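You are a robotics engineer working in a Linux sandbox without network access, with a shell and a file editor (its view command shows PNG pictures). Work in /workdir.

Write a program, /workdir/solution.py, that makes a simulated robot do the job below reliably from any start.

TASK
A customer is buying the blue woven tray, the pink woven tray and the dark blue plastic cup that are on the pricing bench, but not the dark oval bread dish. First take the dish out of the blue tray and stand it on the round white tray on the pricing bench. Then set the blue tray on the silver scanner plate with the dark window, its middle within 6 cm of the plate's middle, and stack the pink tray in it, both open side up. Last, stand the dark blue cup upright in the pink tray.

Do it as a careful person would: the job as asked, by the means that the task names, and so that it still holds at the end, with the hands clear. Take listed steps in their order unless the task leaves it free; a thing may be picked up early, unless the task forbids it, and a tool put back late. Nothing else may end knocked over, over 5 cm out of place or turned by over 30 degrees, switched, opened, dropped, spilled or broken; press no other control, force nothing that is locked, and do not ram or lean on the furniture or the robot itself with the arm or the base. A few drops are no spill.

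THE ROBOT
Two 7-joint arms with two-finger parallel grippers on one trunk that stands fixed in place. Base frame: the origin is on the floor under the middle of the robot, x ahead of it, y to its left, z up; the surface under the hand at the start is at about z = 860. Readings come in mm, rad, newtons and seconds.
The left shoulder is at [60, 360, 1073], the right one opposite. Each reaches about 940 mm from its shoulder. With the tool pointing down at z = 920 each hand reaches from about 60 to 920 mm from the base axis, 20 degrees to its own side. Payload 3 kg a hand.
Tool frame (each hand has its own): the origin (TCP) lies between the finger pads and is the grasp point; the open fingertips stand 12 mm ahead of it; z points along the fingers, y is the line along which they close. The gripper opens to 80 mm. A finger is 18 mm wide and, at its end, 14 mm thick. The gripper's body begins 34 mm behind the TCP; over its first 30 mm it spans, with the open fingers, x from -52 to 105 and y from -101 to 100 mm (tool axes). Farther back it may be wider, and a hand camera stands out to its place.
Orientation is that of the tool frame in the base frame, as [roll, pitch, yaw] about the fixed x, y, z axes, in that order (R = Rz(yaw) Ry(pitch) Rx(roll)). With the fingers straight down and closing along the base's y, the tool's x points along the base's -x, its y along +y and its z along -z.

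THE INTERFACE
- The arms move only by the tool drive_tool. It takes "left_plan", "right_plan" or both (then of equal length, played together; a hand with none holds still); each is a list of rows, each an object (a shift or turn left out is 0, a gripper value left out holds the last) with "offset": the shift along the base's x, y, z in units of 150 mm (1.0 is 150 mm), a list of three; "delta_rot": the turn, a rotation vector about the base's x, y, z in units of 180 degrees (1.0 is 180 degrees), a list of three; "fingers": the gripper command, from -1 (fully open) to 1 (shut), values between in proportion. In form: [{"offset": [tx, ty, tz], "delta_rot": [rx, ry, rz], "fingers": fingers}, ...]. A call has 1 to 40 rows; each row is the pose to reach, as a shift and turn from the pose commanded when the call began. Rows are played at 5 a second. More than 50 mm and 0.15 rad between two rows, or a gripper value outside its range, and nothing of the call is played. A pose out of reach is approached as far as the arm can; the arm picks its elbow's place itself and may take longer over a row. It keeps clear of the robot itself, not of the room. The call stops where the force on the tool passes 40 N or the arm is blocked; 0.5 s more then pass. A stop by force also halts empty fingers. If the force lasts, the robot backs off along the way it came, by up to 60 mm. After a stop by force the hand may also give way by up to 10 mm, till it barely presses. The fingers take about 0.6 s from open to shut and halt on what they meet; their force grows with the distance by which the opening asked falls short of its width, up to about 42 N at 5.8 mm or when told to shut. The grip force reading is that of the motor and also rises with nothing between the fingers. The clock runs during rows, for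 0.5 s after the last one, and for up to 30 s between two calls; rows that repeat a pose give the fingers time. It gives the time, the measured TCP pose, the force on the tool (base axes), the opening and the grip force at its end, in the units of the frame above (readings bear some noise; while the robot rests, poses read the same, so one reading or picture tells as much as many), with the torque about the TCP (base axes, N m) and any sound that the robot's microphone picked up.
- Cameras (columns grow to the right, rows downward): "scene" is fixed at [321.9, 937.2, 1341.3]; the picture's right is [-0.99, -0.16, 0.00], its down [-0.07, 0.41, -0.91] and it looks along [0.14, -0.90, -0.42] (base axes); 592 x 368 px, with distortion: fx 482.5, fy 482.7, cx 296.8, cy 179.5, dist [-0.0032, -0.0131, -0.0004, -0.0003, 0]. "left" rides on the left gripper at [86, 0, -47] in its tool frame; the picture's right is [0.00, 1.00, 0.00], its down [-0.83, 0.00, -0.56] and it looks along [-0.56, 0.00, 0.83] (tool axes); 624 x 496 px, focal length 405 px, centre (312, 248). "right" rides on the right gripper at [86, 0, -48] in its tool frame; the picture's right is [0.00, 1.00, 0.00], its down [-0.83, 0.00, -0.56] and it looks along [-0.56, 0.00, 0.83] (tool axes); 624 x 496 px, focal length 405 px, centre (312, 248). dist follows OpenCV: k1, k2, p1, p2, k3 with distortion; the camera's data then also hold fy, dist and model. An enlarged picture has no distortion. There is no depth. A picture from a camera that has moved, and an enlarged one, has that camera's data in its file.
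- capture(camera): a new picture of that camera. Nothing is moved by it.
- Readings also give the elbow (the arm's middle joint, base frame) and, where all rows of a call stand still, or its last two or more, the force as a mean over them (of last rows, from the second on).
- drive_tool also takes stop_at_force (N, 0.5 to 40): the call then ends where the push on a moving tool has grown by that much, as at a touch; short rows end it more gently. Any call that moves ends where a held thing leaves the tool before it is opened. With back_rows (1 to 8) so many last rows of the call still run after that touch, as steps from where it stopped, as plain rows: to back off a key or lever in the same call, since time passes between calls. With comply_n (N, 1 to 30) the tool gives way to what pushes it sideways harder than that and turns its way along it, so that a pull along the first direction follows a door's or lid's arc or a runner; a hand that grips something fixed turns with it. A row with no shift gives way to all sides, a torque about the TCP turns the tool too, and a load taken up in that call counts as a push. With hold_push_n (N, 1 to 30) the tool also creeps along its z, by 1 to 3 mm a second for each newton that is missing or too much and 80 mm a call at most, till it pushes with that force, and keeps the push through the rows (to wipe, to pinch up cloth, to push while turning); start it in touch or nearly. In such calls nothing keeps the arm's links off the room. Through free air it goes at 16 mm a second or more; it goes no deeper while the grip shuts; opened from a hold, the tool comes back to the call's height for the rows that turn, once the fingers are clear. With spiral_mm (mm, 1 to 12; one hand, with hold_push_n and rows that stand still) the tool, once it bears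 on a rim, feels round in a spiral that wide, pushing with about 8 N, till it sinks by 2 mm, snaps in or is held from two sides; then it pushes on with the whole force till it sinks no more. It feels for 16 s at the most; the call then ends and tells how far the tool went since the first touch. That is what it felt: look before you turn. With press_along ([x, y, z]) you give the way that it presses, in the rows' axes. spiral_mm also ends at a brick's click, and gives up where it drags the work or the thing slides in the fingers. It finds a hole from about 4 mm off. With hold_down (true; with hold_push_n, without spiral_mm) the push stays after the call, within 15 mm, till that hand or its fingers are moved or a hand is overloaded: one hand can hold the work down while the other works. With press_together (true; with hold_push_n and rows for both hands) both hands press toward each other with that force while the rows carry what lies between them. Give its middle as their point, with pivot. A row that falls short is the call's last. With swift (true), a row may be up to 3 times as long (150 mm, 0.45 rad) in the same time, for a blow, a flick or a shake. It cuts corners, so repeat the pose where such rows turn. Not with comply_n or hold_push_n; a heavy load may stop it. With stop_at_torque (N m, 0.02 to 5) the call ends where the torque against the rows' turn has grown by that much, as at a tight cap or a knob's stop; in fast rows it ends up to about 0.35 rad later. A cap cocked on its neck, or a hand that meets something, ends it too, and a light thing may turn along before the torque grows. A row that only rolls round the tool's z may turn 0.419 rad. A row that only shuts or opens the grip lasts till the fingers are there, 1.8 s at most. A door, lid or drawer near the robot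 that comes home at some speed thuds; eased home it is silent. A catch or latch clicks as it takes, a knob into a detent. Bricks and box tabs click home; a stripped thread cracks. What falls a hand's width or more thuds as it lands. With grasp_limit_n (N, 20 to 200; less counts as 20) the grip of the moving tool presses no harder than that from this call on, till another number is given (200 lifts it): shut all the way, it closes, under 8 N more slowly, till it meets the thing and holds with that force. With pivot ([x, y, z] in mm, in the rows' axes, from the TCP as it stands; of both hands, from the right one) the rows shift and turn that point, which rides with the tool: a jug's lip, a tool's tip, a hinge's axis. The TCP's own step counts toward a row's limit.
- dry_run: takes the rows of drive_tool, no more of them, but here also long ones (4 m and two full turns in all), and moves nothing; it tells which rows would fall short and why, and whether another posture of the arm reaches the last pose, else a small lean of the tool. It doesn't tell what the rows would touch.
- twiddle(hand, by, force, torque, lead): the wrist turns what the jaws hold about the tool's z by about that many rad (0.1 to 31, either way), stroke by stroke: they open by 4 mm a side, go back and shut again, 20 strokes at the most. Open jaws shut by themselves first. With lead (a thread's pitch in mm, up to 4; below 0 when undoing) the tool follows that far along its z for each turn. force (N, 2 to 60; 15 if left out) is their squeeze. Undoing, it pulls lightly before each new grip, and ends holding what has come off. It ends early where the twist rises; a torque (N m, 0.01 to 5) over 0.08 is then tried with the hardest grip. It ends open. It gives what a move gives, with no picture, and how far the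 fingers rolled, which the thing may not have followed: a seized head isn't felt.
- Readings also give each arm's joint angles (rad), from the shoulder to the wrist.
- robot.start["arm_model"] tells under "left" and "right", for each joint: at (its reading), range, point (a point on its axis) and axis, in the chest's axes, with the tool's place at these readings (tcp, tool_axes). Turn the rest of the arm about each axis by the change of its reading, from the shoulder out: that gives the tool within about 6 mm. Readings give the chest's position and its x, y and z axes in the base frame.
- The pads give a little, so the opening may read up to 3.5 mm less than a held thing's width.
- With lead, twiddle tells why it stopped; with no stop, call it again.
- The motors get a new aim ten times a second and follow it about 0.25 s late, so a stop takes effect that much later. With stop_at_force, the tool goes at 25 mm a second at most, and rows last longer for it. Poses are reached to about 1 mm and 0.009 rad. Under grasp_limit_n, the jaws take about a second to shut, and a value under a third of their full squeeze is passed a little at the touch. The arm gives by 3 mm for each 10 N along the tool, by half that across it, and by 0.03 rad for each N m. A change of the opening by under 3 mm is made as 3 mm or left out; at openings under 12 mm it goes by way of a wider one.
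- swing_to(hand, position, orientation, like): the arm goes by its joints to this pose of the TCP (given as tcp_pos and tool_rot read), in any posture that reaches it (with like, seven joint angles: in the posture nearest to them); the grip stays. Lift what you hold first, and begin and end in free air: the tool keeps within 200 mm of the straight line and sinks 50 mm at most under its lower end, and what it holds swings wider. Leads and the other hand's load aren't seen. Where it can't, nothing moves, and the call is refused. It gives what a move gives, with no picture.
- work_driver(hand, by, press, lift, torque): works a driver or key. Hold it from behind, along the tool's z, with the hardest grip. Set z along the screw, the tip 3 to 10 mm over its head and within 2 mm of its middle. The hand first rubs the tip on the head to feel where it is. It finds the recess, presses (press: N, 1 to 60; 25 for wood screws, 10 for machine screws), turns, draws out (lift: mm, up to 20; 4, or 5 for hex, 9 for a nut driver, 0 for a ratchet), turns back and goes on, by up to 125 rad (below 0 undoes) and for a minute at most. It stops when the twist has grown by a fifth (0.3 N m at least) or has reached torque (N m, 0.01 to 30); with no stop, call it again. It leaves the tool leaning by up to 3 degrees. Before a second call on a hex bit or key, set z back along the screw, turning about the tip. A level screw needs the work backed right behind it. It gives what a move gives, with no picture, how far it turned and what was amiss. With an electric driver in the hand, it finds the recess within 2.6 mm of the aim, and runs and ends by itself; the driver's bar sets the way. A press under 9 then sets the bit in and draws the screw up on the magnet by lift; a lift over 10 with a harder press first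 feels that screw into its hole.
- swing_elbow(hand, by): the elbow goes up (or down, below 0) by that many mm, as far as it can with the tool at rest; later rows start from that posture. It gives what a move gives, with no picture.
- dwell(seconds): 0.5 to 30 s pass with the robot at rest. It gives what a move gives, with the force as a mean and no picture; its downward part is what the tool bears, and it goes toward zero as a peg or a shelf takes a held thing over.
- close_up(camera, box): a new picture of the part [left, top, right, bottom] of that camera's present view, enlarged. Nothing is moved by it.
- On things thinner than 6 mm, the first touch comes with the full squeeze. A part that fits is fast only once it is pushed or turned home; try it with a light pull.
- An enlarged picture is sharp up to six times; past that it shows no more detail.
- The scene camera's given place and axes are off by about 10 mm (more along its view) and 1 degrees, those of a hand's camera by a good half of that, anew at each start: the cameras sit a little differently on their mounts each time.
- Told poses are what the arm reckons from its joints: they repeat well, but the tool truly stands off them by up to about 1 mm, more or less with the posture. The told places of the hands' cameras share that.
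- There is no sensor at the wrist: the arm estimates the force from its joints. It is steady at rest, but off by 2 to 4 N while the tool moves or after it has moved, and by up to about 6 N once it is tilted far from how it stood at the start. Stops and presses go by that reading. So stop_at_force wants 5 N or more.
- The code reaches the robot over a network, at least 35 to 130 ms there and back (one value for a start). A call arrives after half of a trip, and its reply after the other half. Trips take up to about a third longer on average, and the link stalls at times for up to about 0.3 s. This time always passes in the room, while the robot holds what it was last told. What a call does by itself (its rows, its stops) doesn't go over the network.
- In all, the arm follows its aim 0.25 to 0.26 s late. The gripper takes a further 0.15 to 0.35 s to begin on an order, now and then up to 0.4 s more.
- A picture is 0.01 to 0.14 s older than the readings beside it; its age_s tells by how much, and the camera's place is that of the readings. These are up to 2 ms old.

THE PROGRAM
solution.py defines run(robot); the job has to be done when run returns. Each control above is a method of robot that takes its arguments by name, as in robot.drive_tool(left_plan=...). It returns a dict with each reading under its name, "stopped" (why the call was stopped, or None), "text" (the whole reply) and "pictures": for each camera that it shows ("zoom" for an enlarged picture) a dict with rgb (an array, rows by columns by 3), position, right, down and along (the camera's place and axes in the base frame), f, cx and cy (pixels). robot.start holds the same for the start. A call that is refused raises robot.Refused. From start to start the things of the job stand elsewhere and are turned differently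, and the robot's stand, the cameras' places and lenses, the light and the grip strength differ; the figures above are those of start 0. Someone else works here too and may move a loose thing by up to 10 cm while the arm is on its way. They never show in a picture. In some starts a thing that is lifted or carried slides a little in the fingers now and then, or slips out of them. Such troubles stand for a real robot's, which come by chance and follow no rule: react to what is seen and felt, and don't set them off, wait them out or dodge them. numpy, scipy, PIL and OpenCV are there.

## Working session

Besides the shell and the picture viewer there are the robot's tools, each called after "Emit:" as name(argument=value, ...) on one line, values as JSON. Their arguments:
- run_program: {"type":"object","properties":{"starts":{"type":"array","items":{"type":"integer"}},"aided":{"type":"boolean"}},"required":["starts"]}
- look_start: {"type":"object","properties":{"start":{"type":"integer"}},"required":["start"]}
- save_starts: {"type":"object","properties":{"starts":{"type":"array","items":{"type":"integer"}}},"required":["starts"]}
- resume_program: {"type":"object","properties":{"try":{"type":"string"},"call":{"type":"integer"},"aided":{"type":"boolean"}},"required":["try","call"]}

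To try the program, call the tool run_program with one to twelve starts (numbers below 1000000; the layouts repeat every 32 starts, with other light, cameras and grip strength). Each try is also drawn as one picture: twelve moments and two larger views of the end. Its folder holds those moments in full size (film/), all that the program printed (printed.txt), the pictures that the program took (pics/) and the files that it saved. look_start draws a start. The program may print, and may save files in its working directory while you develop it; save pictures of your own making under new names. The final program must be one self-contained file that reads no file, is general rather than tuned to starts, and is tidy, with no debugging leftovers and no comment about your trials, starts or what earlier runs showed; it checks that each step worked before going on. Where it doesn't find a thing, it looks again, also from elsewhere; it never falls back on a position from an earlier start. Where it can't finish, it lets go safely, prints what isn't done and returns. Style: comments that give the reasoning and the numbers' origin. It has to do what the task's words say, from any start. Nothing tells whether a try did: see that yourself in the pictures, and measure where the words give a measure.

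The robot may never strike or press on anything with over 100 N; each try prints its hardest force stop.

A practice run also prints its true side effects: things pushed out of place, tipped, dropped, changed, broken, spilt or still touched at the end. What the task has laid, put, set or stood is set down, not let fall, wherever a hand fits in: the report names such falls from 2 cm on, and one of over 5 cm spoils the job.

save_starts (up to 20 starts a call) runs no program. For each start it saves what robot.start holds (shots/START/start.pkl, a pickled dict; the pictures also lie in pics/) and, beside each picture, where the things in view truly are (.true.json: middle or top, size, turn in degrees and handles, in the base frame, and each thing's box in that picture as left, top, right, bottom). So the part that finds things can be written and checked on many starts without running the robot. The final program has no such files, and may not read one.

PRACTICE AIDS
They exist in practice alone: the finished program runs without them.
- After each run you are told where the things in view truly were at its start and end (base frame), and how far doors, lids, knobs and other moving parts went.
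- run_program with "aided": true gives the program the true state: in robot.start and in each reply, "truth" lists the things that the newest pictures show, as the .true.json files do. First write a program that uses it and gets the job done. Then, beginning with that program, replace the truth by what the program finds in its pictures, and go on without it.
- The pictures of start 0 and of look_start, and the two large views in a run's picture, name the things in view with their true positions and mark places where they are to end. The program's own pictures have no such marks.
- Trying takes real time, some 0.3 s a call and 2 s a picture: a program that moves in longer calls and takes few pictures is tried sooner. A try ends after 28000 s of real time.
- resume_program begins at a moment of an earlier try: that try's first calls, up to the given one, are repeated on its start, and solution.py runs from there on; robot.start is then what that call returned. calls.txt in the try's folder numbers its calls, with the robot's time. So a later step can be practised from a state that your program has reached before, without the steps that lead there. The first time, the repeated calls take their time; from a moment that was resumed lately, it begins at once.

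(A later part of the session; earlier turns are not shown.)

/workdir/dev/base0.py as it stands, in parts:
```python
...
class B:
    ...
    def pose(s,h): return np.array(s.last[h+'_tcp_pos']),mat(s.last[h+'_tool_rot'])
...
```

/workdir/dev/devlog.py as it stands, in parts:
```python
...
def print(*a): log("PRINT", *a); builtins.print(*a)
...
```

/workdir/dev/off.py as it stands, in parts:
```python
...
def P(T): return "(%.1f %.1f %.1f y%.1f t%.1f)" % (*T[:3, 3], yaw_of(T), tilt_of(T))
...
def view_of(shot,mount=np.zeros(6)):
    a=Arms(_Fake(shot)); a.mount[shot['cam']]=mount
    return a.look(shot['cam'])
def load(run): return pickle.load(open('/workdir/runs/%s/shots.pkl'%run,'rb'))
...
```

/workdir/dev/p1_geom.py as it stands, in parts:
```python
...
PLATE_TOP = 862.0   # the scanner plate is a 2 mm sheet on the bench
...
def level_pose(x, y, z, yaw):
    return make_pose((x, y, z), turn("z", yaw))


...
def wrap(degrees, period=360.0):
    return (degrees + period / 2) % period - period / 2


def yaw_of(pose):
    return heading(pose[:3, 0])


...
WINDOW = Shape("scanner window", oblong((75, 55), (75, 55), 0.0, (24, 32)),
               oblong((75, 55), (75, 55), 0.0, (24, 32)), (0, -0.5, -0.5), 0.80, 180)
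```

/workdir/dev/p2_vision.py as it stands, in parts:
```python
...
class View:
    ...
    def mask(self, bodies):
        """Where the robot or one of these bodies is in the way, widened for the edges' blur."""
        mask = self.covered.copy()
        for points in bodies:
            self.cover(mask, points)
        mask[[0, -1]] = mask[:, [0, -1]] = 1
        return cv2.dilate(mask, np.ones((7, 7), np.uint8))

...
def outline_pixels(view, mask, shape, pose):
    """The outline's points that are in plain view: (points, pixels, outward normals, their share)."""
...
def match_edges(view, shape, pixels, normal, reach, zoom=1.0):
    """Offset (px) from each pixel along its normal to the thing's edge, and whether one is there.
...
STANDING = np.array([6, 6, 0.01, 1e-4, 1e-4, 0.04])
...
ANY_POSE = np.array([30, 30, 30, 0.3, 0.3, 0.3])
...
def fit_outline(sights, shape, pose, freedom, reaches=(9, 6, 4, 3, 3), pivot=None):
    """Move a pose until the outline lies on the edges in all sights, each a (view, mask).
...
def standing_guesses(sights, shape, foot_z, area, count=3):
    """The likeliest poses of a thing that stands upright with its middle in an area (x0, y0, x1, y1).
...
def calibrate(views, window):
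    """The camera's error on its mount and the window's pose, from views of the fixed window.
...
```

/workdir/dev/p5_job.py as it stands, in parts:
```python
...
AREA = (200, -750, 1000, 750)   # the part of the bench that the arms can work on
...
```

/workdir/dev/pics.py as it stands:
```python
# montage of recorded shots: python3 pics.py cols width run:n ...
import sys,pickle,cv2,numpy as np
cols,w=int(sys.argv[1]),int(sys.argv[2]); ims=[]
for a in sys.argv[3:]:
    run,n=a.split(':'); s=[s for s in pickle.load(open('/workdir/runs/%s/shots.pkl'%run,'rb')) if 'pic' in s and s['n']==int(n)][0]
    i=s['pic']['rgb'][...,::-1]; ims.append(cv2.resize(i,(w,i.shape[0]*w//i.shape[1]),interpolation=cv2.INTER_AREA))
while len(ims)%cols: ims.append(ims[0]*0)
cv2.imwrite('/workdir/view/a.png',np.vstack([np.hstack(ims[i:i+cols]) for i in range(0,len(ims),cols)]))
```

```bash
cd /workdir/dev; sed -n 272,300p p5_job.py; head -30 ../runs/018_start106/out.txt | cut -c1-220
```

```text
            for other, pose in planned.items():
                if scene.has_moved(other, pose):
                    raise Setback(f"the {SHAPES[other].label} is no longer where it was")
            pick = scene.poses[name] @ np.linalg.inv(planned[name]) @ plan.pick
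            if not arms.move(hand, [backed_off(pick, distance)], GENTLE, stop_at_force=TOUCH):
                raise Setback(f"the fingers met something at the {label}")
        arms.set_fingers(hand, 0)
        if not arms.holds(hand):
            raise Setback(f"the fingers missed the {label}")
        self.trail = [pick]
        self.move_held(plan, [shifted(scene.poses[name] @ plan.held, 30 * UP)], SLOW)

    def move_held(self, plan, keys, pace, may_end_short=0.0, **options):
        arms, label = self.arms, SHAPES[plan.name].label
        arms.move(plan.hand, keys, pace, **options)
        if not arms.holds(plan.hand):
            raise Setback(f"the {label} slipped out of the fingers")
        left = [np.linalg.norm(key[:3, 3] - arms.aim[plan.hand][:3, 3]) for key in keys]
        self.trail += keys[:np.argmin(left) + 1]
        if left[-1] > may_end_short + 5:
            raise Setback(f"the {label} was held up on its way")

    def carry(self, plan, route):
        """Follow a route in stages of 80 mm; False as soon as the opening tells that the thing has
        slid or sagged, for a tray that hangs from its lip would sweep the bench."""
        width = self.arms.opening(plan.hand)
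        for stage in range(0, len(route), 4):
            self.move_held(plan, route[stage:stage + 4], GENTLE)
            if abs(self.arms.opening(plan.hand) - width) > 0.8:
plate (708.3 -104.4 862.0 y-0.6 t0.0) {'left': (array([ 4.3,  3.8, 10.2]), array([3.6, 1.2, 9. ])), 'right': (array([ 4. , -5.3, -1.5]), array([ -1.1, -17.4,   6.5]))}
 see#18 round 365,-74,860 y-0 t0 [0.88 1.00] | blue 540,-413,860 y-1 t0 [1.00 0.98] | pink 666,351,860 y104 t0 [0.92 1.00] | dish 541,-413,860 y-1 t0 [1.00 0.87] | cup 355,262,860 y0 t0 [1.00 1.00]
    true dish 550,-410,864 y0 t0 | round 365,-74,860 y6 t0 | tray 550,-410,860 y0 t0 | tray 666,352,860 y104 t0 | cup 354,263,860 y139 t0
 see#18 round 364,-74,860 y-0 t0 [0.88 1.00] | blue 540,-413,860 y-1 t0 [1.00 0.98] | pink 666,351,860 y104 t0 [0.92 1.00] | dish 541,-413,864 y-1 t0 [1.00 1.00] | cup 355,262,860 y0 t0 [1.00 1.00]
PLAN dish right c2.1 pick (539.9 -473.4 923.0 y178.8 t164.0) goal (359.5 -73.7 863.0 y89.4 t0.0) put (419.5 -74.4 920.0 y-90.6 t150.0) 
  #20 t26.4 r n9 [539.1, -493.4, 1119.8] F [0.3, -0.6, 0.6] op 80.0 0.1 
  #21 t27.8 r n4 [538.9, -492.7, 991.0] F [0.8, 0.6, 0.7] op 44.1 0.0 
 see#23 round 366,-73,860 y-0 t0 [1.00 1.00] | blue 550,-411,860 y-0 t0 [0.46 0.88] | dish 548,-406,864 y-1 t0 [0.68 0.94] | cup 354,263,860 y0 t0 [0.80 1.00]
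    true 
  #24 t29.3 r n3 [539.0, -492.6, 991.3] F [0.8, 0.7, 0.7] op 44.1 0.1 
  #25 t30.7 r n4 [538.6, -512.1, 1057.8] F [-0.2, 1.0, -0.6] op 44.1 0.1 
  #26 t31.9 r n3 [538.7, -511.4, 1120.6] F [1.0, -0.1, 0.3] op 44.1 0.1 
PRINT Setback: the blue tray is no longer where it was.
 see#29 round 364,-74,860 y-0 t0 [0.87 1.00] | blue 541,-413,860 y-1 t0 [1.00 0.98] | pink 666,351,860 y104 t0 [0.92 1.00] | dish 542,-413,864 y-1 t0 [1.00 1.00] | cup 354,262,860 y0 t0 [1.00 1.00]
    true 
PLAN dish right c2.1 pick (542.9 -353.0 923.0 y-1.2 t164.0) goal (359.5 -73.7 863.0 y-90.6 t0.0) put (419.5 -74.3 920.0 y-90.6 t150.0) 
  #31 t40.5 r n24 [543.1, -333.9, 1120.0] F [0.3, -0.3, -0.4] op 80.0 0.1 
  #32 t41.9 r n4 [543.4, -333.1, 989.6] F [1.1, -1.0, 1.8] op 44.1 0.2 
 see#34 round 365,-73,860 y-0 t0 [1.00 1.00] | blue 550,-415,860 y-1 t0 [0.42 0.91] | dish 552,-416,864 y-2 t0 [0.39 0.97] | cup 354,263,860 y0 t0 [0.78 1.00]
    true 
  #35 t44.6 r n3 [553.3, -346.9, 953.4] F [0.3, -0.6, 0.5] op 44.1 0.0 
 see#37 round 365,-73,860 y-0 t0 [1.00 1.00] | blue 551,-410,860 y0 t0 [0.39 0.91] | cup 354,263,860 y0 t0 [0.78 1.00]
    true 
  #38 t46.1 r n3 [553.3, -346.9, 953.4] F [0.3, -0.6, 0.5] op 44.1 0.0 
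  #39 t47.5 r n4 [553.3, -327.8, 1020.4] F [0.4, -1.1, -0.3] op 44.1 0.0 
  #40 t48.9 r n4 [553.6, -327.7, 1119.9] F [-0.1, 0.6, -1.0] op 44.1 0.1 
PRINT Setback: the blue tray is no longer where it was.
 see#43 round 364,-74,860 y-0 t0 [0.88 1.00] | blue 540,-413,860 y-1 t0 [1.00 0.98] | pink 666,351,860 y104 t0 [0.91 1.00] | dish 542,-414,864 y-1 t0 [1.00 1.00] | cup 355,262,860 y0 t0 [1.00 1.00]
    true 
PLAN dish right c2.5 pick (542.9 -353.8 923.0 y178.7 t168.0) goal (359.5 -73.7 863.0 y89.4 t0.0) put (299.5 -73.1 920.0 y-90.6 t150.0) 
```

```bash
cd /workdir/dev; python3 - <<'E'
import pickle
S=pickle.load(open('/workdir/runs/018_start106/shots.pkl','rb'))
print([(s['n'],s['cam']) for s in S if 'pic' in s][:12])
E
python3 pics.py 3 520 $(python3 - <<'E'
import pickle
S=pickle.load(open('/workdir/runs/018_start106/shots.pkl','rb'))
print(' '.join('018_start106:%d'%s['n'] for s in [s for s in S if 'pic' in s][2:8]))
E
)
```

```text
[(2, 'left'), (3, 'right'), (5, 'left'), (7, 'left'), (9, 'left'), (11, 'right'), (13, 'right'), (15, 'right'), (17, 'left'), (18, 'right'), (22, 'left'), (23, 'right')]
```

View /workdir/view/a.png

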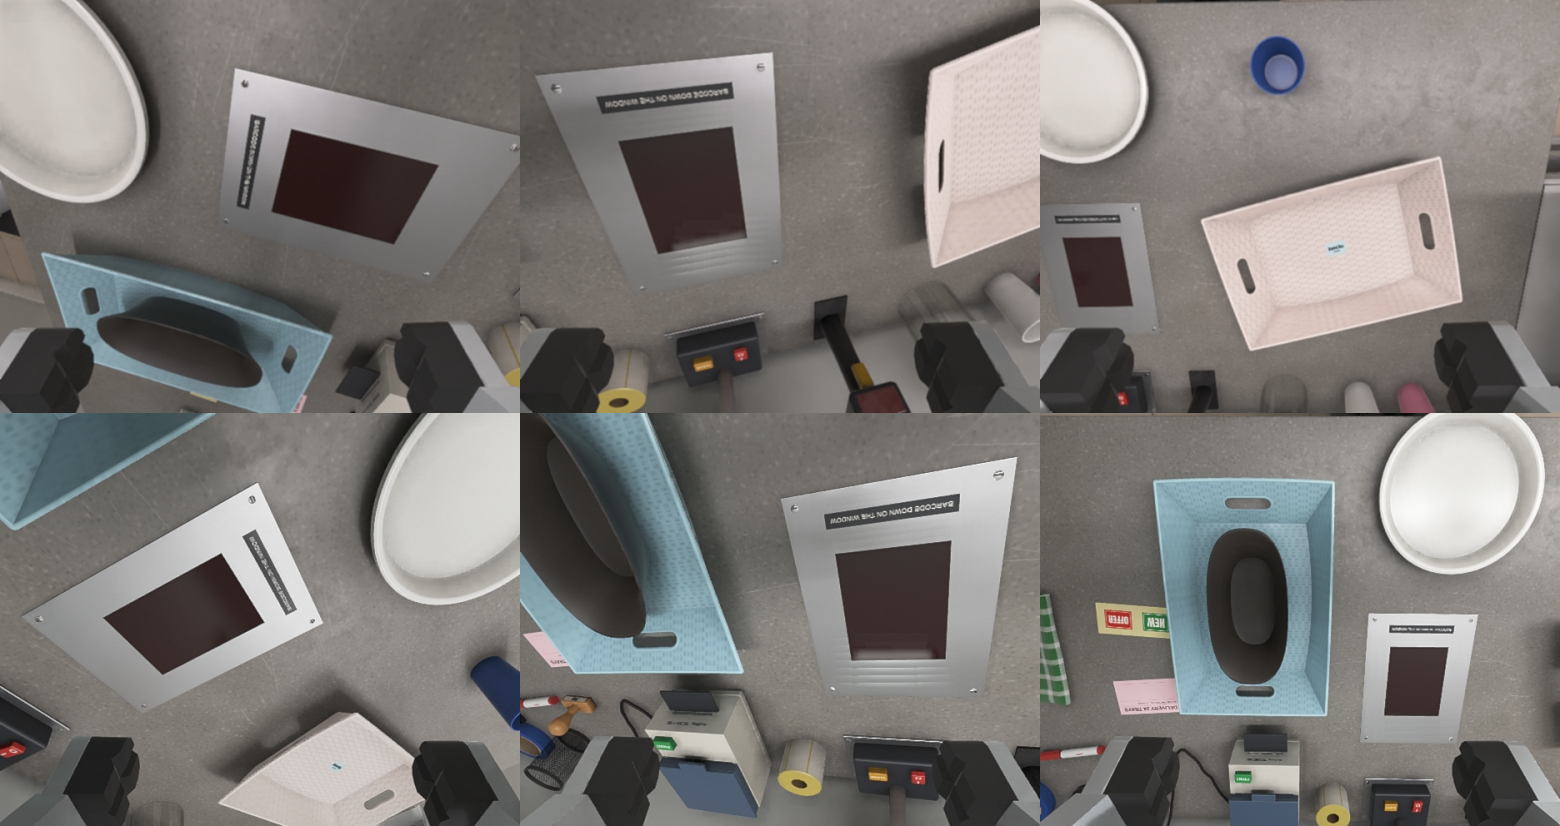

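```bash
cd /workdir/dev; cat > t17.py <<'E'
# calibration overlay: python3 t17.py run
exec(open('/workdir/dev/off.py').read())
S=[s for s in load(sys.argv[1]) if 'pic' in s][:8]
vs=[view_of(s) for s in S]
fits = [fit_outline(sights, WINDOW, guess, STANDING) for sights in ([(view, view.mask([]))] for view in vs[:2]) for guess in standing_guesses(sights, WINDOW, PLATE_TOP, AREA)]
fit=max(fits,key=lambda f:f.points); window=level_pose(*fit.pose[:3, 3], wrap(yaw_of(fit.pose), 180)); print(P(window))
ims=[]
for v,s in zip(vs[2:],S[2:]):
    sight=(v,v.mask([]))
    f=fit_outline([sight], WINDOW, window, ANY_POSE, (16, 9, 6, 4, 3)); print(P(f.pose),f.shown,f.support)
    points, pixels, normal, _ = outline_pixels(*sight, WINDOW, f.pose)
    miss, strong = match_edges(v, WINDOW, pixels, normal, 3); good = strong & (np.abs(miss) < 1.5)
    c=pixels.mean(0).astype(int); k=2
    im=cv2.resize(s['pic']['rgb'][...,::-1],None,fx=k,fy=k,interpolation=cv2.INTER_CUBIC)
    for q,g in zip(pixels+miss[:,None]*normal,good): cv2.circle(im,tuple(int(round(x)) for x in (q+.5)*k-.5),1,(0,255,0) if g else (0,0,255),-1)
    im=cv2.copyMakeBorder(im,250,250,250,250,0); ims.append(im[c[1]*k+30:c[1]*k+470,c[0]*k:c[0]*k+500])
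cv2.imwrite('/workdir/view/a.png',np.vstack([np.hstack(ims[:3]),np.hstack(ims[3:])]))
for i in (2,5):
    m,w=calibrate(vs[i:i+3],window); print(m[:3],np.degrees(m[3:]),P(w))
E
python3 t17.py 018_start106
```

```text
(718.6 -114.5 862.0 y0.6 t0.0)
(705.8 -93.9 867.4 y0.9 t0.4) 1.0 1.0
(705.6 -107.2 866.9 y0.7 t0.7) 1.0 1.0
(719.7 -112.7 862.4 y0.6 t1.2) 0.6785714285714286 1.0
(702.5 -97.3 860.7 y0.1 t0.8) 1.0 1.0
(712.0 -108.0 858.9 y0.4 t1.5) 1.0 0.35714285714285715
(709.0 -88.0 862.3 y-0.0 t0.6) 0.8660714285714286 1.0
[ 4.29  3.75 10.2 ] [0.36 0.12 0.9 ] (710.8 -100.2 862.0 y0.1 t0.0)
[ 3.96 -5.35 -1.51] [-0.11 -1.74  0.65] (705.8 -108.5 862.0 y-1.3 t0.0)
```

View /workdir/view/a.png

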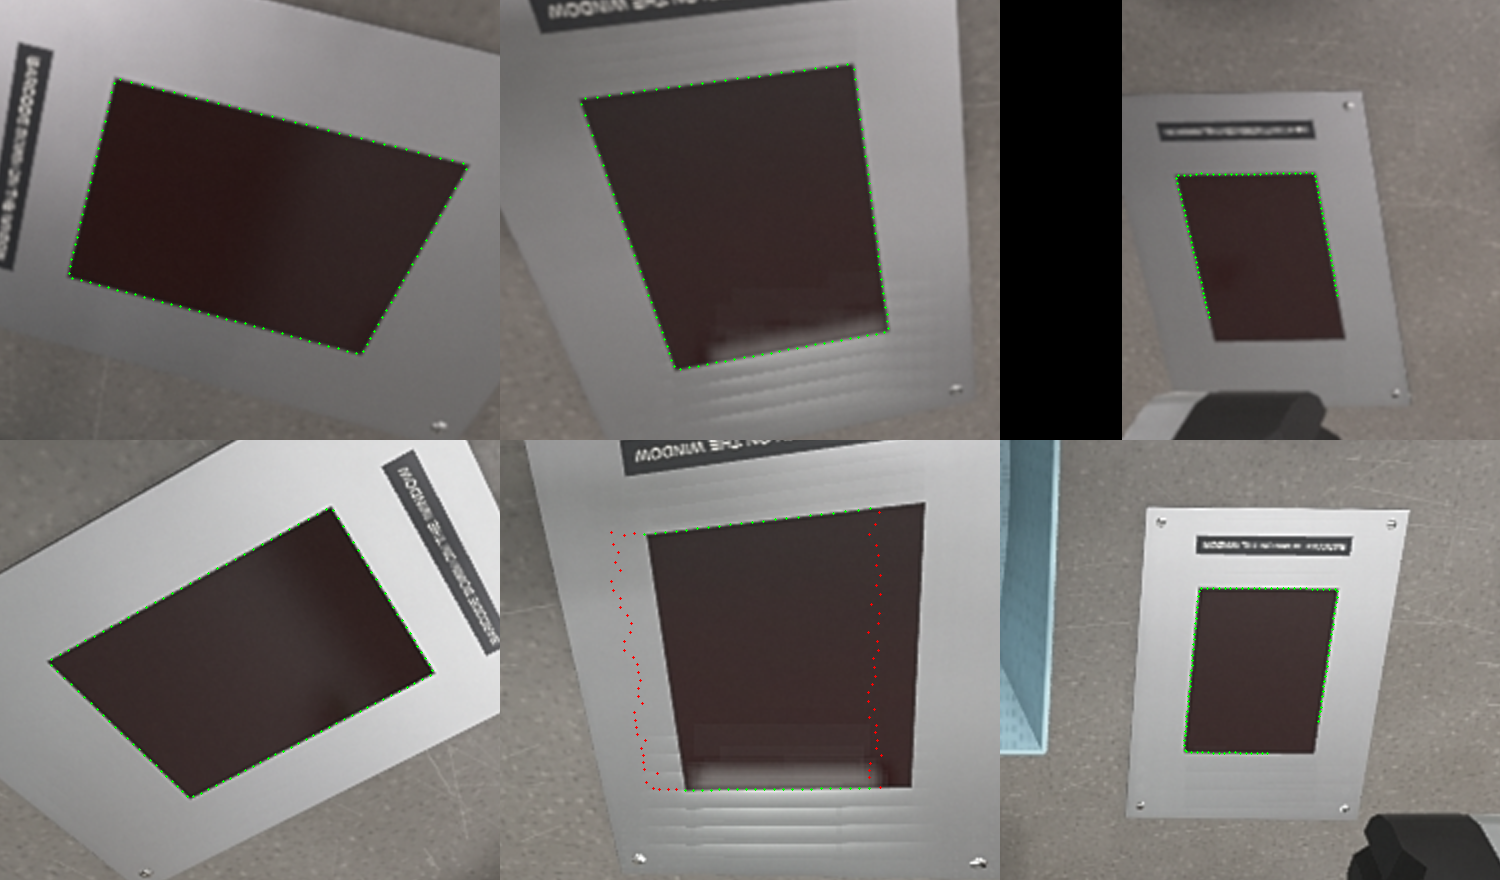

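```bash
cd /workdir/runs; grep -n -E "PRINT|PLAN|see#|true .+" 018_start104/out.txt | cut -c1-250 | sed -n 20,80p
```

```text
71: see#82 round 400,-99,860 y-0 t0 [0.72 1.00] | blue 711,-100,862 y90 t0 [0.78 1.00] | pink 586,401,860 y171 t0 [1.00 1.00] | dish 384,-97,863 y90 t0 [1.00 0.75] | cup 351,141,860 y-0 t0 [1.00 1.00]
72:    true tray 711,-100,862 y90 t0
73:PLAN pink left c0.6 pick (566.2 274.3 908.5 y171.0 t154.0) goal (711.2 -100.5 867.0 y90.0 t0.0) put (583.2 -100.5 942.5 y90.0 t160.0) 
76: see#87 round 401,-99,860 y-0 t0 [0.81 0.99] | blue 712,-100,862 y90 t0 [1.00 1.00] | pink 587,401,860 y171 t0 [0.34 0.98] | dish 384,-97,863 y90 t0 [1.00 0.68] | cup 352,143,860 y-0 t0 [0.78 1.00]
79: see#90 round 401,-99,860 y-0 t0 [0.81 1.00] | blue 712,-100,862 y90 t0 [1.00 1.00] | pink 587,401,860 y171 t0 [0.33 0.96] | dish 385,-97,863 y89 t0 [1.00 0.68] | cup 352,144,860 y-0 t0 [0.78 1.00]
85: see#95 round 401,-99,860 y-0 t0 [0.81 0.99] | blue 712,-100,862 y90 t0 [1.00 1.00] | dish 384,-97,863 y90 t0 [1.00 0.66] | cup 352,144,860 y-0 t0 [0.78 1.00]
86:    true tray 585,401,883 y-9 t1
92:PRINT FORCED DROP pink 20 44 (642.4 179.5 993.5 y135.2 t0.0)
100:PRINT Setback: the pink tray slipped out of the fingers.
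101: see#110 round 400,-99,860 y-0 t0 [0.73 1.00] | blue 711,-100,862 y90 t0 [0.62 1.00] | pink 620,183,877 y148 t8 [0.85 0.94] | dish 384,-97,863 y90 t0 [1.00 0.77] | cup 351,141,860 y-0 t0 [1.00 1.00]
102:    true tray 711,-101,862 y90 t0 | tray 618,185,840 y-33 t16
103:PLAN pink right c2.0 pick (550.8 76.2 930.9 y-31.6 t155.4) goal (711.3 -100.2 867.0 y90.1 t0.0) put (583.3 -100.4 942.5 y-89.9 t160.0) 
106: see#115 round 399,-98,860 y-0 t0 [0.47 0.95] | blue 648,-163,862 y180 t0 [0.34 0.99] | pink LOST | dish 383,-92,863 y90 t0 [0.46 0.64] | cup 351,141,860 y-0 t0 [0.54 0.88]
107:    true tray 712,-101,862 y90 t0 | tray 618,186,840 y-33 t16
111:PRINT Setback: the pink tray is no longer where it was.
112: see#121 round 401,-99,860 y-0 t0 [0.72 1.00] | blue 712,-100,862 y90 t0 [0.63 1.00] | pink 620,184,878 y148 t8 [0.86 0.94] | dish 384,-96,863 y90 t0 [1.00 0.75] | cup 351,142,860 y-0 t0 [1.00 1.00]
114: see#121 round 401,-99,860 y-0 t0 [0.72 1.00] | blue 712,-100,862 y90 t0 [0.63 1.00] | pink 620,184,878 y148 t8 [0.86 0.94] | dish 384,-96,863 y90 t0 [1.00 0.74] | cup 351,142,860 y-0 t0 [0.99 1.00]
115:PLAN pink left c1.7 pick (551.1 78.0 932.8 y148.4 t155.9) goal (711.7 -100.2 867.0 y90.2 t0.0) put (583.7 -100.6 942.5 y90.2 t160.0) 
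118: see#126 round 401,-99,860 y-0 t0 [0.80 0.98] | blue 712,-100,862 y90 t0 [1.00 0.74] | pink LOST | dish 385,-97,863 y90 t0 [1.00 0.69] | cup 352,143,860 y-0 t0 [0.53 1.00]
123:PRINT Setback: the pink tray is no longer where it was.
124: see#132 round 401,-99,860 y-0 t0 [0.72 1.00] | blue 712,-100,862 y90 t0 [0.63 1.00] | pink 620,184,878 y148 t9 [0.85 0.95] | dish 384,-96,863 y90 t0 [1.00 0.75] | cup 351,141,860 y-0 t0 [1.00 1.00]
126: see#132 round 401,-99,860 y-0 t0 [0.72 1.00] | blue 712,-100,862 y90 t0 [0.63 1.00] | pink 620,184,878 y148 t9 [0.85 0.95] | dish 384,-96,863 y90 t0 [1.00 0.75] | cup 351,141,860 y-0 t0 [1.00 1.00]
127:PLAN pink right c1.5 pick (551.1 77.8 933.7 y-31.5 t156.3) goal (711.7 -100.0 867.0 y90.1 t0.0) put (583.7 -100.3 942.5 y-89.9 t160.0) 
130: see#137 round 399,-98,860 y-0 t0 [0.47 0.97] | blue 711,-103,862 y90 t0 [0.40 1.00] | pink 641,171,885 y149 t13 [0.70 0.62] | dish 383,-92,863 y89 t0 [0.47 0.61] | cup 351,141,860 y-0 t0 [0.51 0.88]
135:PRINT Setback: the pink tray is no longer where it was.
136: see#143 round 400,-99,860 y-0 t0 [0.72 1.00] | blue 712,-101,862 y90 t0 [0.63 1.00] | pink 620,184,877 y148 t8 [0.86 0.94] | dish 384,-96,863 y90 t0 [1.00 0.74] | cup 351,142,860 y-0 t0 [1.00 1.00]
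138:PLAN pink left c1.9 pick (551.1 78.1 932.0 y148.5 t155.9) goal (711.6 -100.6 867.0 y90.2 t0.0) put (583.6 -101.0 942.5 y90.2 t160.0) 
141: see#148 round 400,-99,860 y-0 t0 [0.81 1.00] | blue 712,-100,862 y90 t0 [1.00 0.75] | pink LOST | dish 384,-97,863 y90 t0 [1.00 0.72] | cup 352,143,860 y-0 t0 [0.53 1.00]
146:PRINT Setback: the pink tray is no longer where it was.
147: see#154 round 400,-99,860 y-0 t0 [0.73 1.00] | blue 711,-100,862 y90 t0 [0.63 1.00] | pink 620,184,877 y148 t8 [0.86 0.94] | dish 384,-97,863 y90 t0 [1.00 0.75] | cup 351,141,860 y-0 t0 [1.00 1.00]
149: see#154 round 400,-99,860 y-0 t0 [0.73 1.00] | blue 711,-100,862 y90 t0 [0.63 1.00] | pink 620,184,877 y148 t8 [0.86 0.95] | dish 384,-97,863 y90 t0 [1.00 0.76] | cup 351,141,860 y-0 t0 [0.99 1.00]
150:PLAN pink right c1.7 pick (550.7 77.7 932.2 y-31.6 t155.9) goal (711.4 -100.3 867.0 y90.2 t0.0) put (583.4 -100.7 942.5 y-89.8 t160.0) 
153: see#159 round 399,-98,860 y-0 t0 [0.46 0.95] | blue 648,-166,862 y-180 t0 [0.34 0.99] | pink LOST | dish 383,-92,863 y89 t0 [0.47 0.61] | cup 350,141,860 y-0 t0 [0.54 0.88]
158:PRINT Setback: the blue tray is no longer where it was.
159: see#165 round 401,-99,860 y-0 t0 [0.72 1.00] | blue 712,-100,862 y90 t0 [0.63 1.00] | pink 620,184,877 y148 t8 [0.86 0.94] | dish 384,-96,863 y90 t0 [1.00 0.74] | cup 351,141,860 y-0 t0 [1.00 1.00]
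161: see#165 round 401,-99,860 y-0 t0 [0.72 1.00] | blue 712,-100,862 y90 t0 [0.63 1.00] | pink 620,184,878 y148 t8 [0.85 0.95] | dish 384,-97,863 y90 t0 [1.00 0.74] | cup 351,141,860 y-0 t0 [0.99 1.00]
162:PLAN pink left c1.8 pick (551.1 77.7 932.0 y148.4 t155.7) goal (711.6 -100.3 867.0 y90.1 t0.0) put (583.6 -100.6 942.5 y90.1 t160.0) 
165: see#170 round 401,-99,860 y-0 t0 [0.80 1.00] | blue 712,-100,862 y90 t0 [1.00 0.75] | pink LOST | dish 384,-97,863 y89 t0 [1.00 0.71] | cup 352,143,860 y-0 t0 [0.53 1.00]
170:PRINT Setback: the pink tray is no longer where it was.
171: see#176 round 400,-99,860 y-0 t0 [0.72 1.00] | blue 711,-100,862 y90 t0 [0.63 1.00] | pink 620,184,877 y148 t8 [0.86 0.94] | dish 384,-97,863 y90 t0 [1.00 0.72] | cup 351,142,860 y-0 t0 [1.00 1.00]
173: see#176 round 400,-99,860 y-0 t0 [0.72 1.00] | blue 711,-100,862 y90 t0 [0.63 1.00] | pink 620,184,877 y148 t8 [0.85 0.95] | dish 384,-97,863 y90 t0 [1.00 0.72] | cup 351,142,860 y-0 t0 [0.99 1.00]
174:PLAN pink left c5.0 pick (686.3 294.9 918.4 y-31.5 t169.5) goal (711.3 -100.1 867.0 y-89.8 t0.0) put (583.3 -100.5 942.5 y90.2 t160.0) 
177: see#181 round 401,-99,860 y-0 t0 [0.81 0.99] | blue 712,-100,862 y90 t0 [0.82 1.00] | pink 618,185,903 y148 t16 [0.58 1.00] | dish 385,-98,863 y90 t0 [1.00 0.68] | cup 352,143,860 y-0 t0 [0.72 1.00]
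178:    true cup 1010,410,860 y-23 t0 | cup 1015,525,860 y-139 t0
182:PRINT Setback: the pink tray is no longer where it was.
183: see#187 round 400,-99,860 y-0 t0 [0.72 1.00] | blue 712,-100,862 y90 t0 [0.66 1.00] | pink 618,185,902 y149 t17 [0.83 1.00] | dish 384,-97,863 y90 t0 [1.00 0.75] | cup 351,141,860 y-0 t0 [0.99 1.00]
185:PLAN pink right c0.5 pick (550.8 86.7 981.4 y-31.4 t166.7) goal (711.5 -100.1 867.0 y90.2 t0.0) put (583.5 -100.4 942.5 y-89.8 t160.0) 
188: see#192 round 398,-100,860 y-0 t0 [0.50 0.90] | blue 711,-103,862 y90 t0 [0.34 1.00] | pink 618,185,901 y148 t16 [0.62 1.00] | dish 383,-98,863 y90 t0 [0.55 0.74] | cup 351,142,860 y-0 t0 [0.47 0.98]
191: see#195 round 398,-100,860 y-0 t0 [0.47 0.84] | blue 711,-103,862 y90 t0 [0.34 0.99] | pink 618,185,901 y148 t16 [0.61 1.00] | dish 383,-99,863 y90 t0 [0.49 0.76] | cup 351,142,860 y-0 t0 [0.47 0.98]
197: see#200 round 398,-100,860 y-0 t0 [0.47 0.81] | dish 383,-99,863 y90 t0 [0.50 0.70] | cup 350,141,860 y-0 t0 [0.40 1.00]
198:    true tray 617,184,866 y-34 t17
207: see#209 round 399,-99,860 y-0 t0 [0.79 0.90] | blue 712,-101,862 y90 t0 [0.51 1.00] | dish 383,-98,863 y90 t0 [1.00 0.75] | cup 350,141,860 y-0 t0 [0.69 0.98]
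208:    true tray 712,-103,994 y-90 t0 | tray 712,-103,993 y-90 t0
216: see#219 round 400,-99,860 y-0 t0 [0.73 1.00] | pink 713,-101,867 y90 t0 [0.78 0.97] | dish 384,-97,863 y90 t0 [1.00 0.75] | cup 351,141,860 y-0 t0 [1.00 1.00]
217:    true tray 714,-101,862 y91 t0 | tray 715,-101,866 y-89 t0
218:PLAN cup left c1.7 pick (357.1 174.0 934.0 y170.0 t174.5) goal (712.8 -100.9 871.0 y30.5 t0.0) put (701.1 -69.7 943.0 y-159.5 t174.5) 
221: see#224 round 401,-100,860 y-0 t0 [0.80 0.98] | pink 715,-101,867 y91 t0 [1.00 0.96] | dish 384,-98,863 y90 t0 [1.00 0.71] | cup 351,142,860 y-0 t0 [0.90 0.97]
224: see#227 round 401,-100,860 y-0 t0 [0.80 0.99] | pink 715,-101,867 y91 t0 [1.00 1.00] | dish 384,-98,863 y90 t0 [1.00 0.70] | cup 351,142,860 y-0 t0 [0.88 0.98]
230: see#232 round 401,-99,860 y-0 t0 [0.81 0.99] | pink 715,-101,867 y91 t0 [1.00 0.99] | dish 384,-97,863 y90 t0 [1.00 0.69]
231:    true cup 351,143,890 y-57 t0
236:PRINT FORCED DROP cup 14 24 (556.9 5.4 971.5 y17.3 t0.0)
```

```bash
cd /workdir/runs; grep -n -E "PRINT|PLAN|see#|true .+" 018_start102/out.txt | cut -c1-230 | sed -n 14,50p; echo; grep -n -E "PRINT|PLAN" 018_start103/out.txt | cut -c1-200
```

```text
41: see#54 round 423,-105,860 y0 t0 [0.74 1.00] | blue 549,-410,860 y-0 t0 [0.54 0.92] | pink 614,254,860 y18 t0 [0.47 1.00] | dish 401,-105,863 y90 t0 [1.00 0.78]
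44: see#57 round 423,-105,860 y0 t0 [0.74 1.00] | blue 549,-410,860 y-0 t0 [0.54 0.91] | pink 614,254,860 y18 t0 [0.47 1.00] | dish 401,-105,863 y90 t0 [1.00 0.76]
50: see#62 round 423,-105,860 y0 t0 [0.74 1.00] | pink 614,254,860 y18 t0 [0.47 1.00] | dish 401,-105,863 y90 t0 [1.00 0.79]
51:    true tray 551,-411,883 y0 t1
56:PRINT FORCED DROP blue 16 35 (580.7 -247.9 994.2 y-33.2 t0.0)
64:PRINT Setback: the blue tray slipped out of the fingers.
65: see#76 round 424,-106,860 y0 t0 [0.46 1.00] | blue 567,-296,877 y-40 t8 [1.00 1.00] | pink 616,253,860 y18 t0 [1.00 1.00] | dish 380,-91,863 y69 t0 [1.00 0.76] | cup 312,206,860 y-0 t0 [1.00 0.95]
66:    true dish 381,-92,863 y69 t0 | round 424,-107,860 y-12 t0 | tray 567,-296,851 y-40 t8
67:PRINT Setback: no clear grip on the bread dish is in reach.
68: see#79 round 423,-106,860 y0 t0 [0.46 1.00] | blue 567,-296,878 y-40 t8 [1.00 1.00] | pink 616,253,860 y18 t0 [1.00 1.00] | dish 379,-92,863 y69 t0 [0.83 0.84] | cup 311,206,860 y-0 t0 [1.00 0.96]
70:PRINT Setback: no clear grip on the bread dish is in reach.
71: see#82 round 423,-106,860 y0 t0 [0.46 1.00] | blue 567,-296,878 y-40 t8 [1.00 1.00] | pink 616,253,860 y18 t0 [1.00 1.00] | dish 379,-92,863 y69 t0 [0.83 0.83] | cup 311,206,860 y-0 t0 [1.00 0.97]
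73:PRINT Setback: no clear grip on the bread dish is in reach.
74: see#85 round 423,-106,860 y0 t0 [0.46 1.00] | blue 567,-296,878 y-40 t8 [1.00 1.00] | pink 616,253,860 y18 t0 [1.00 1.00] | dish 379,-92,863 y69 t0 [0.83 0.84] | cup 311,206,860 y-0 t0 [1.00 0.96]
76:PRINT Not done: stand the bread dish on the round white tray.
77:PRINT Not done: set the blue tray on the scanner plate.
78:PRINT Not done: stack the pink tray in the blue one.
79:PRINT Not done: stand the cup in the pink tray.

5:PLAN dish right c2.1 pick (600.8 -470.1 923.0 y-179.9 t164.0) goal (479.3 -94.2 863.0 y90.0 t0.0) put (539.3 -94.2 920.0 y-90.0 t150.0) 
38:PLAN blue right c3.3 pick (601.2 -537.5 908.5 y-180.0 t154.0) goal (805.3 -99.5 862.0 y-83.0 t0.0) put (678.3 -115.2 908.5 y97.0 t159.0) 
56:PRINT FORCED DROP blue 13 38 (626.0 -283.0 1001.8 y-26.6 t0.0)
64:PRINT Setback: the blue tray slipped out of the fingers.
67:PLAN dish right c7.5 pick (406.4 -57.1 922.0 y-113.9 t164.0) goal (661.2 38.6 860.0 y116.1 t0.0) put (607.4 12.2 917.0 y-63.9 t172.0) ASIDE
97:PLAN dish left c4.0 pick (710.3 63.4 919.0 y116.8 t160.0) goal (656.8 36.3 860.0 y116.8 t0.0) put (710.3 63.4 917.0 y116.8 t155.0) ASIDE
119:PLAN dish left c4.4 pick (715.6 66.0 919.0 y117.9 t164.0) goal (662.6 37.9 860.0 y117.9 t0.0) put (715.6 66.0 917.0 y117.9 t155.0) ASIDE
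141:PLAN dish left c4.7 pick (720.2 66.3 919.0 y118.6 t164.0) goal (667.5 37.6 860.0 y118.6 t0.0) put (720.2 66.3 917.0 y118.6 t160.0) ASIDE
163:PLAN dish left c4.9 pick (723.4 66.8 919.0 y119.3 t164.0) goal (671.0 37.5 860.0 y119.3 t0.0) put (723.4 66.8 917.0 y119.3 t160.0) ASIDE
185:PLAN dish left c5.1 pick (727.9 67.3 919.0 y119.6 t164.0) goal (675.8 37.7 860.0 y119.6 t0.0) put (727.9 67.3 917.0 y119.6 t160.0) ASIDE
204:PRINT Setback: there is no clear way for the bread dish.
207:PLAN dish right c3.6 pick (633.4 9.2 919.0 y-59.3 t150.0) goal (805.0 -0.2 860.0 y100.7 t0.0) put (746.0 -11.3 917.0 y-79.3 t150.0) ASIDE
235:PLAN dish right c2.5 pick (745.9 -9.3 921.0 y-78.7 t150.0) goal (804.8 2.5 860.0 y101.3 t0.0) put (745.9 -9.3 917.0 y-78.7 t150.0) ASIDE
243:PRINT Setback: the blue tray is no longer where it was.
246:PLAN dish left c2.5 pick (746.2 -9.2 921.0 y101.5 t150.0) goal (805.0 2.7 860.0 y81.5 t0.0) put (745.7 11.6 917.0 y81.5 t150.0) ASIDE
268:PLAN dish left c2.4 pick (745.8 11.6 921.0 y82.3 t150.0) goal (805.3 3.5 860.0 y82.3 t0.0) put (745.8 11.6 917.0 y82.3 t150.0) ASIDE
290:PLAN dish left c2.4 pick (746.0 11.7 921.0 y82.2 t150.0) goal (805.4 3.6 860.0 y82.2 t0.0) put (746.0 11.7 917.0 y82.2 t150.0) ASIDE
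312:PLAN dish left c2.4 pick (746.7 12.7 921.0 y82.4 t150.0) goal (806.2 4.8 860.0 y82.4 t0.0) put (746.7 12.7 917.0 y82.4 t150.0) ASIDE
334:PLAN dish left c2.4 pick (746.7 13.9 921.0 y82.5 t150.0) goal (806.2 6.1 860.0 y82.5 t0.0) put (746.7 13.9 917.0 y82.5 t150.0) ASIDE
356:PLAN dish left c2.4 pick (747.1 14.7 921.0 y82.4 t150.0) goal (806.6 6.7 860.0 y82.4 t0.0) put (747.1 14.7 917.0 y82.4 t150.0) ASIDE
378:PRINT Not done: stand the bread dish on the round white tray.
379:PRINT Not done: set the blue tray on the scanner plate.
380:PRINT Not done: stack the pink tray in the blue one.
381:PRINT Not done: stand the cup in the pink tray.
```

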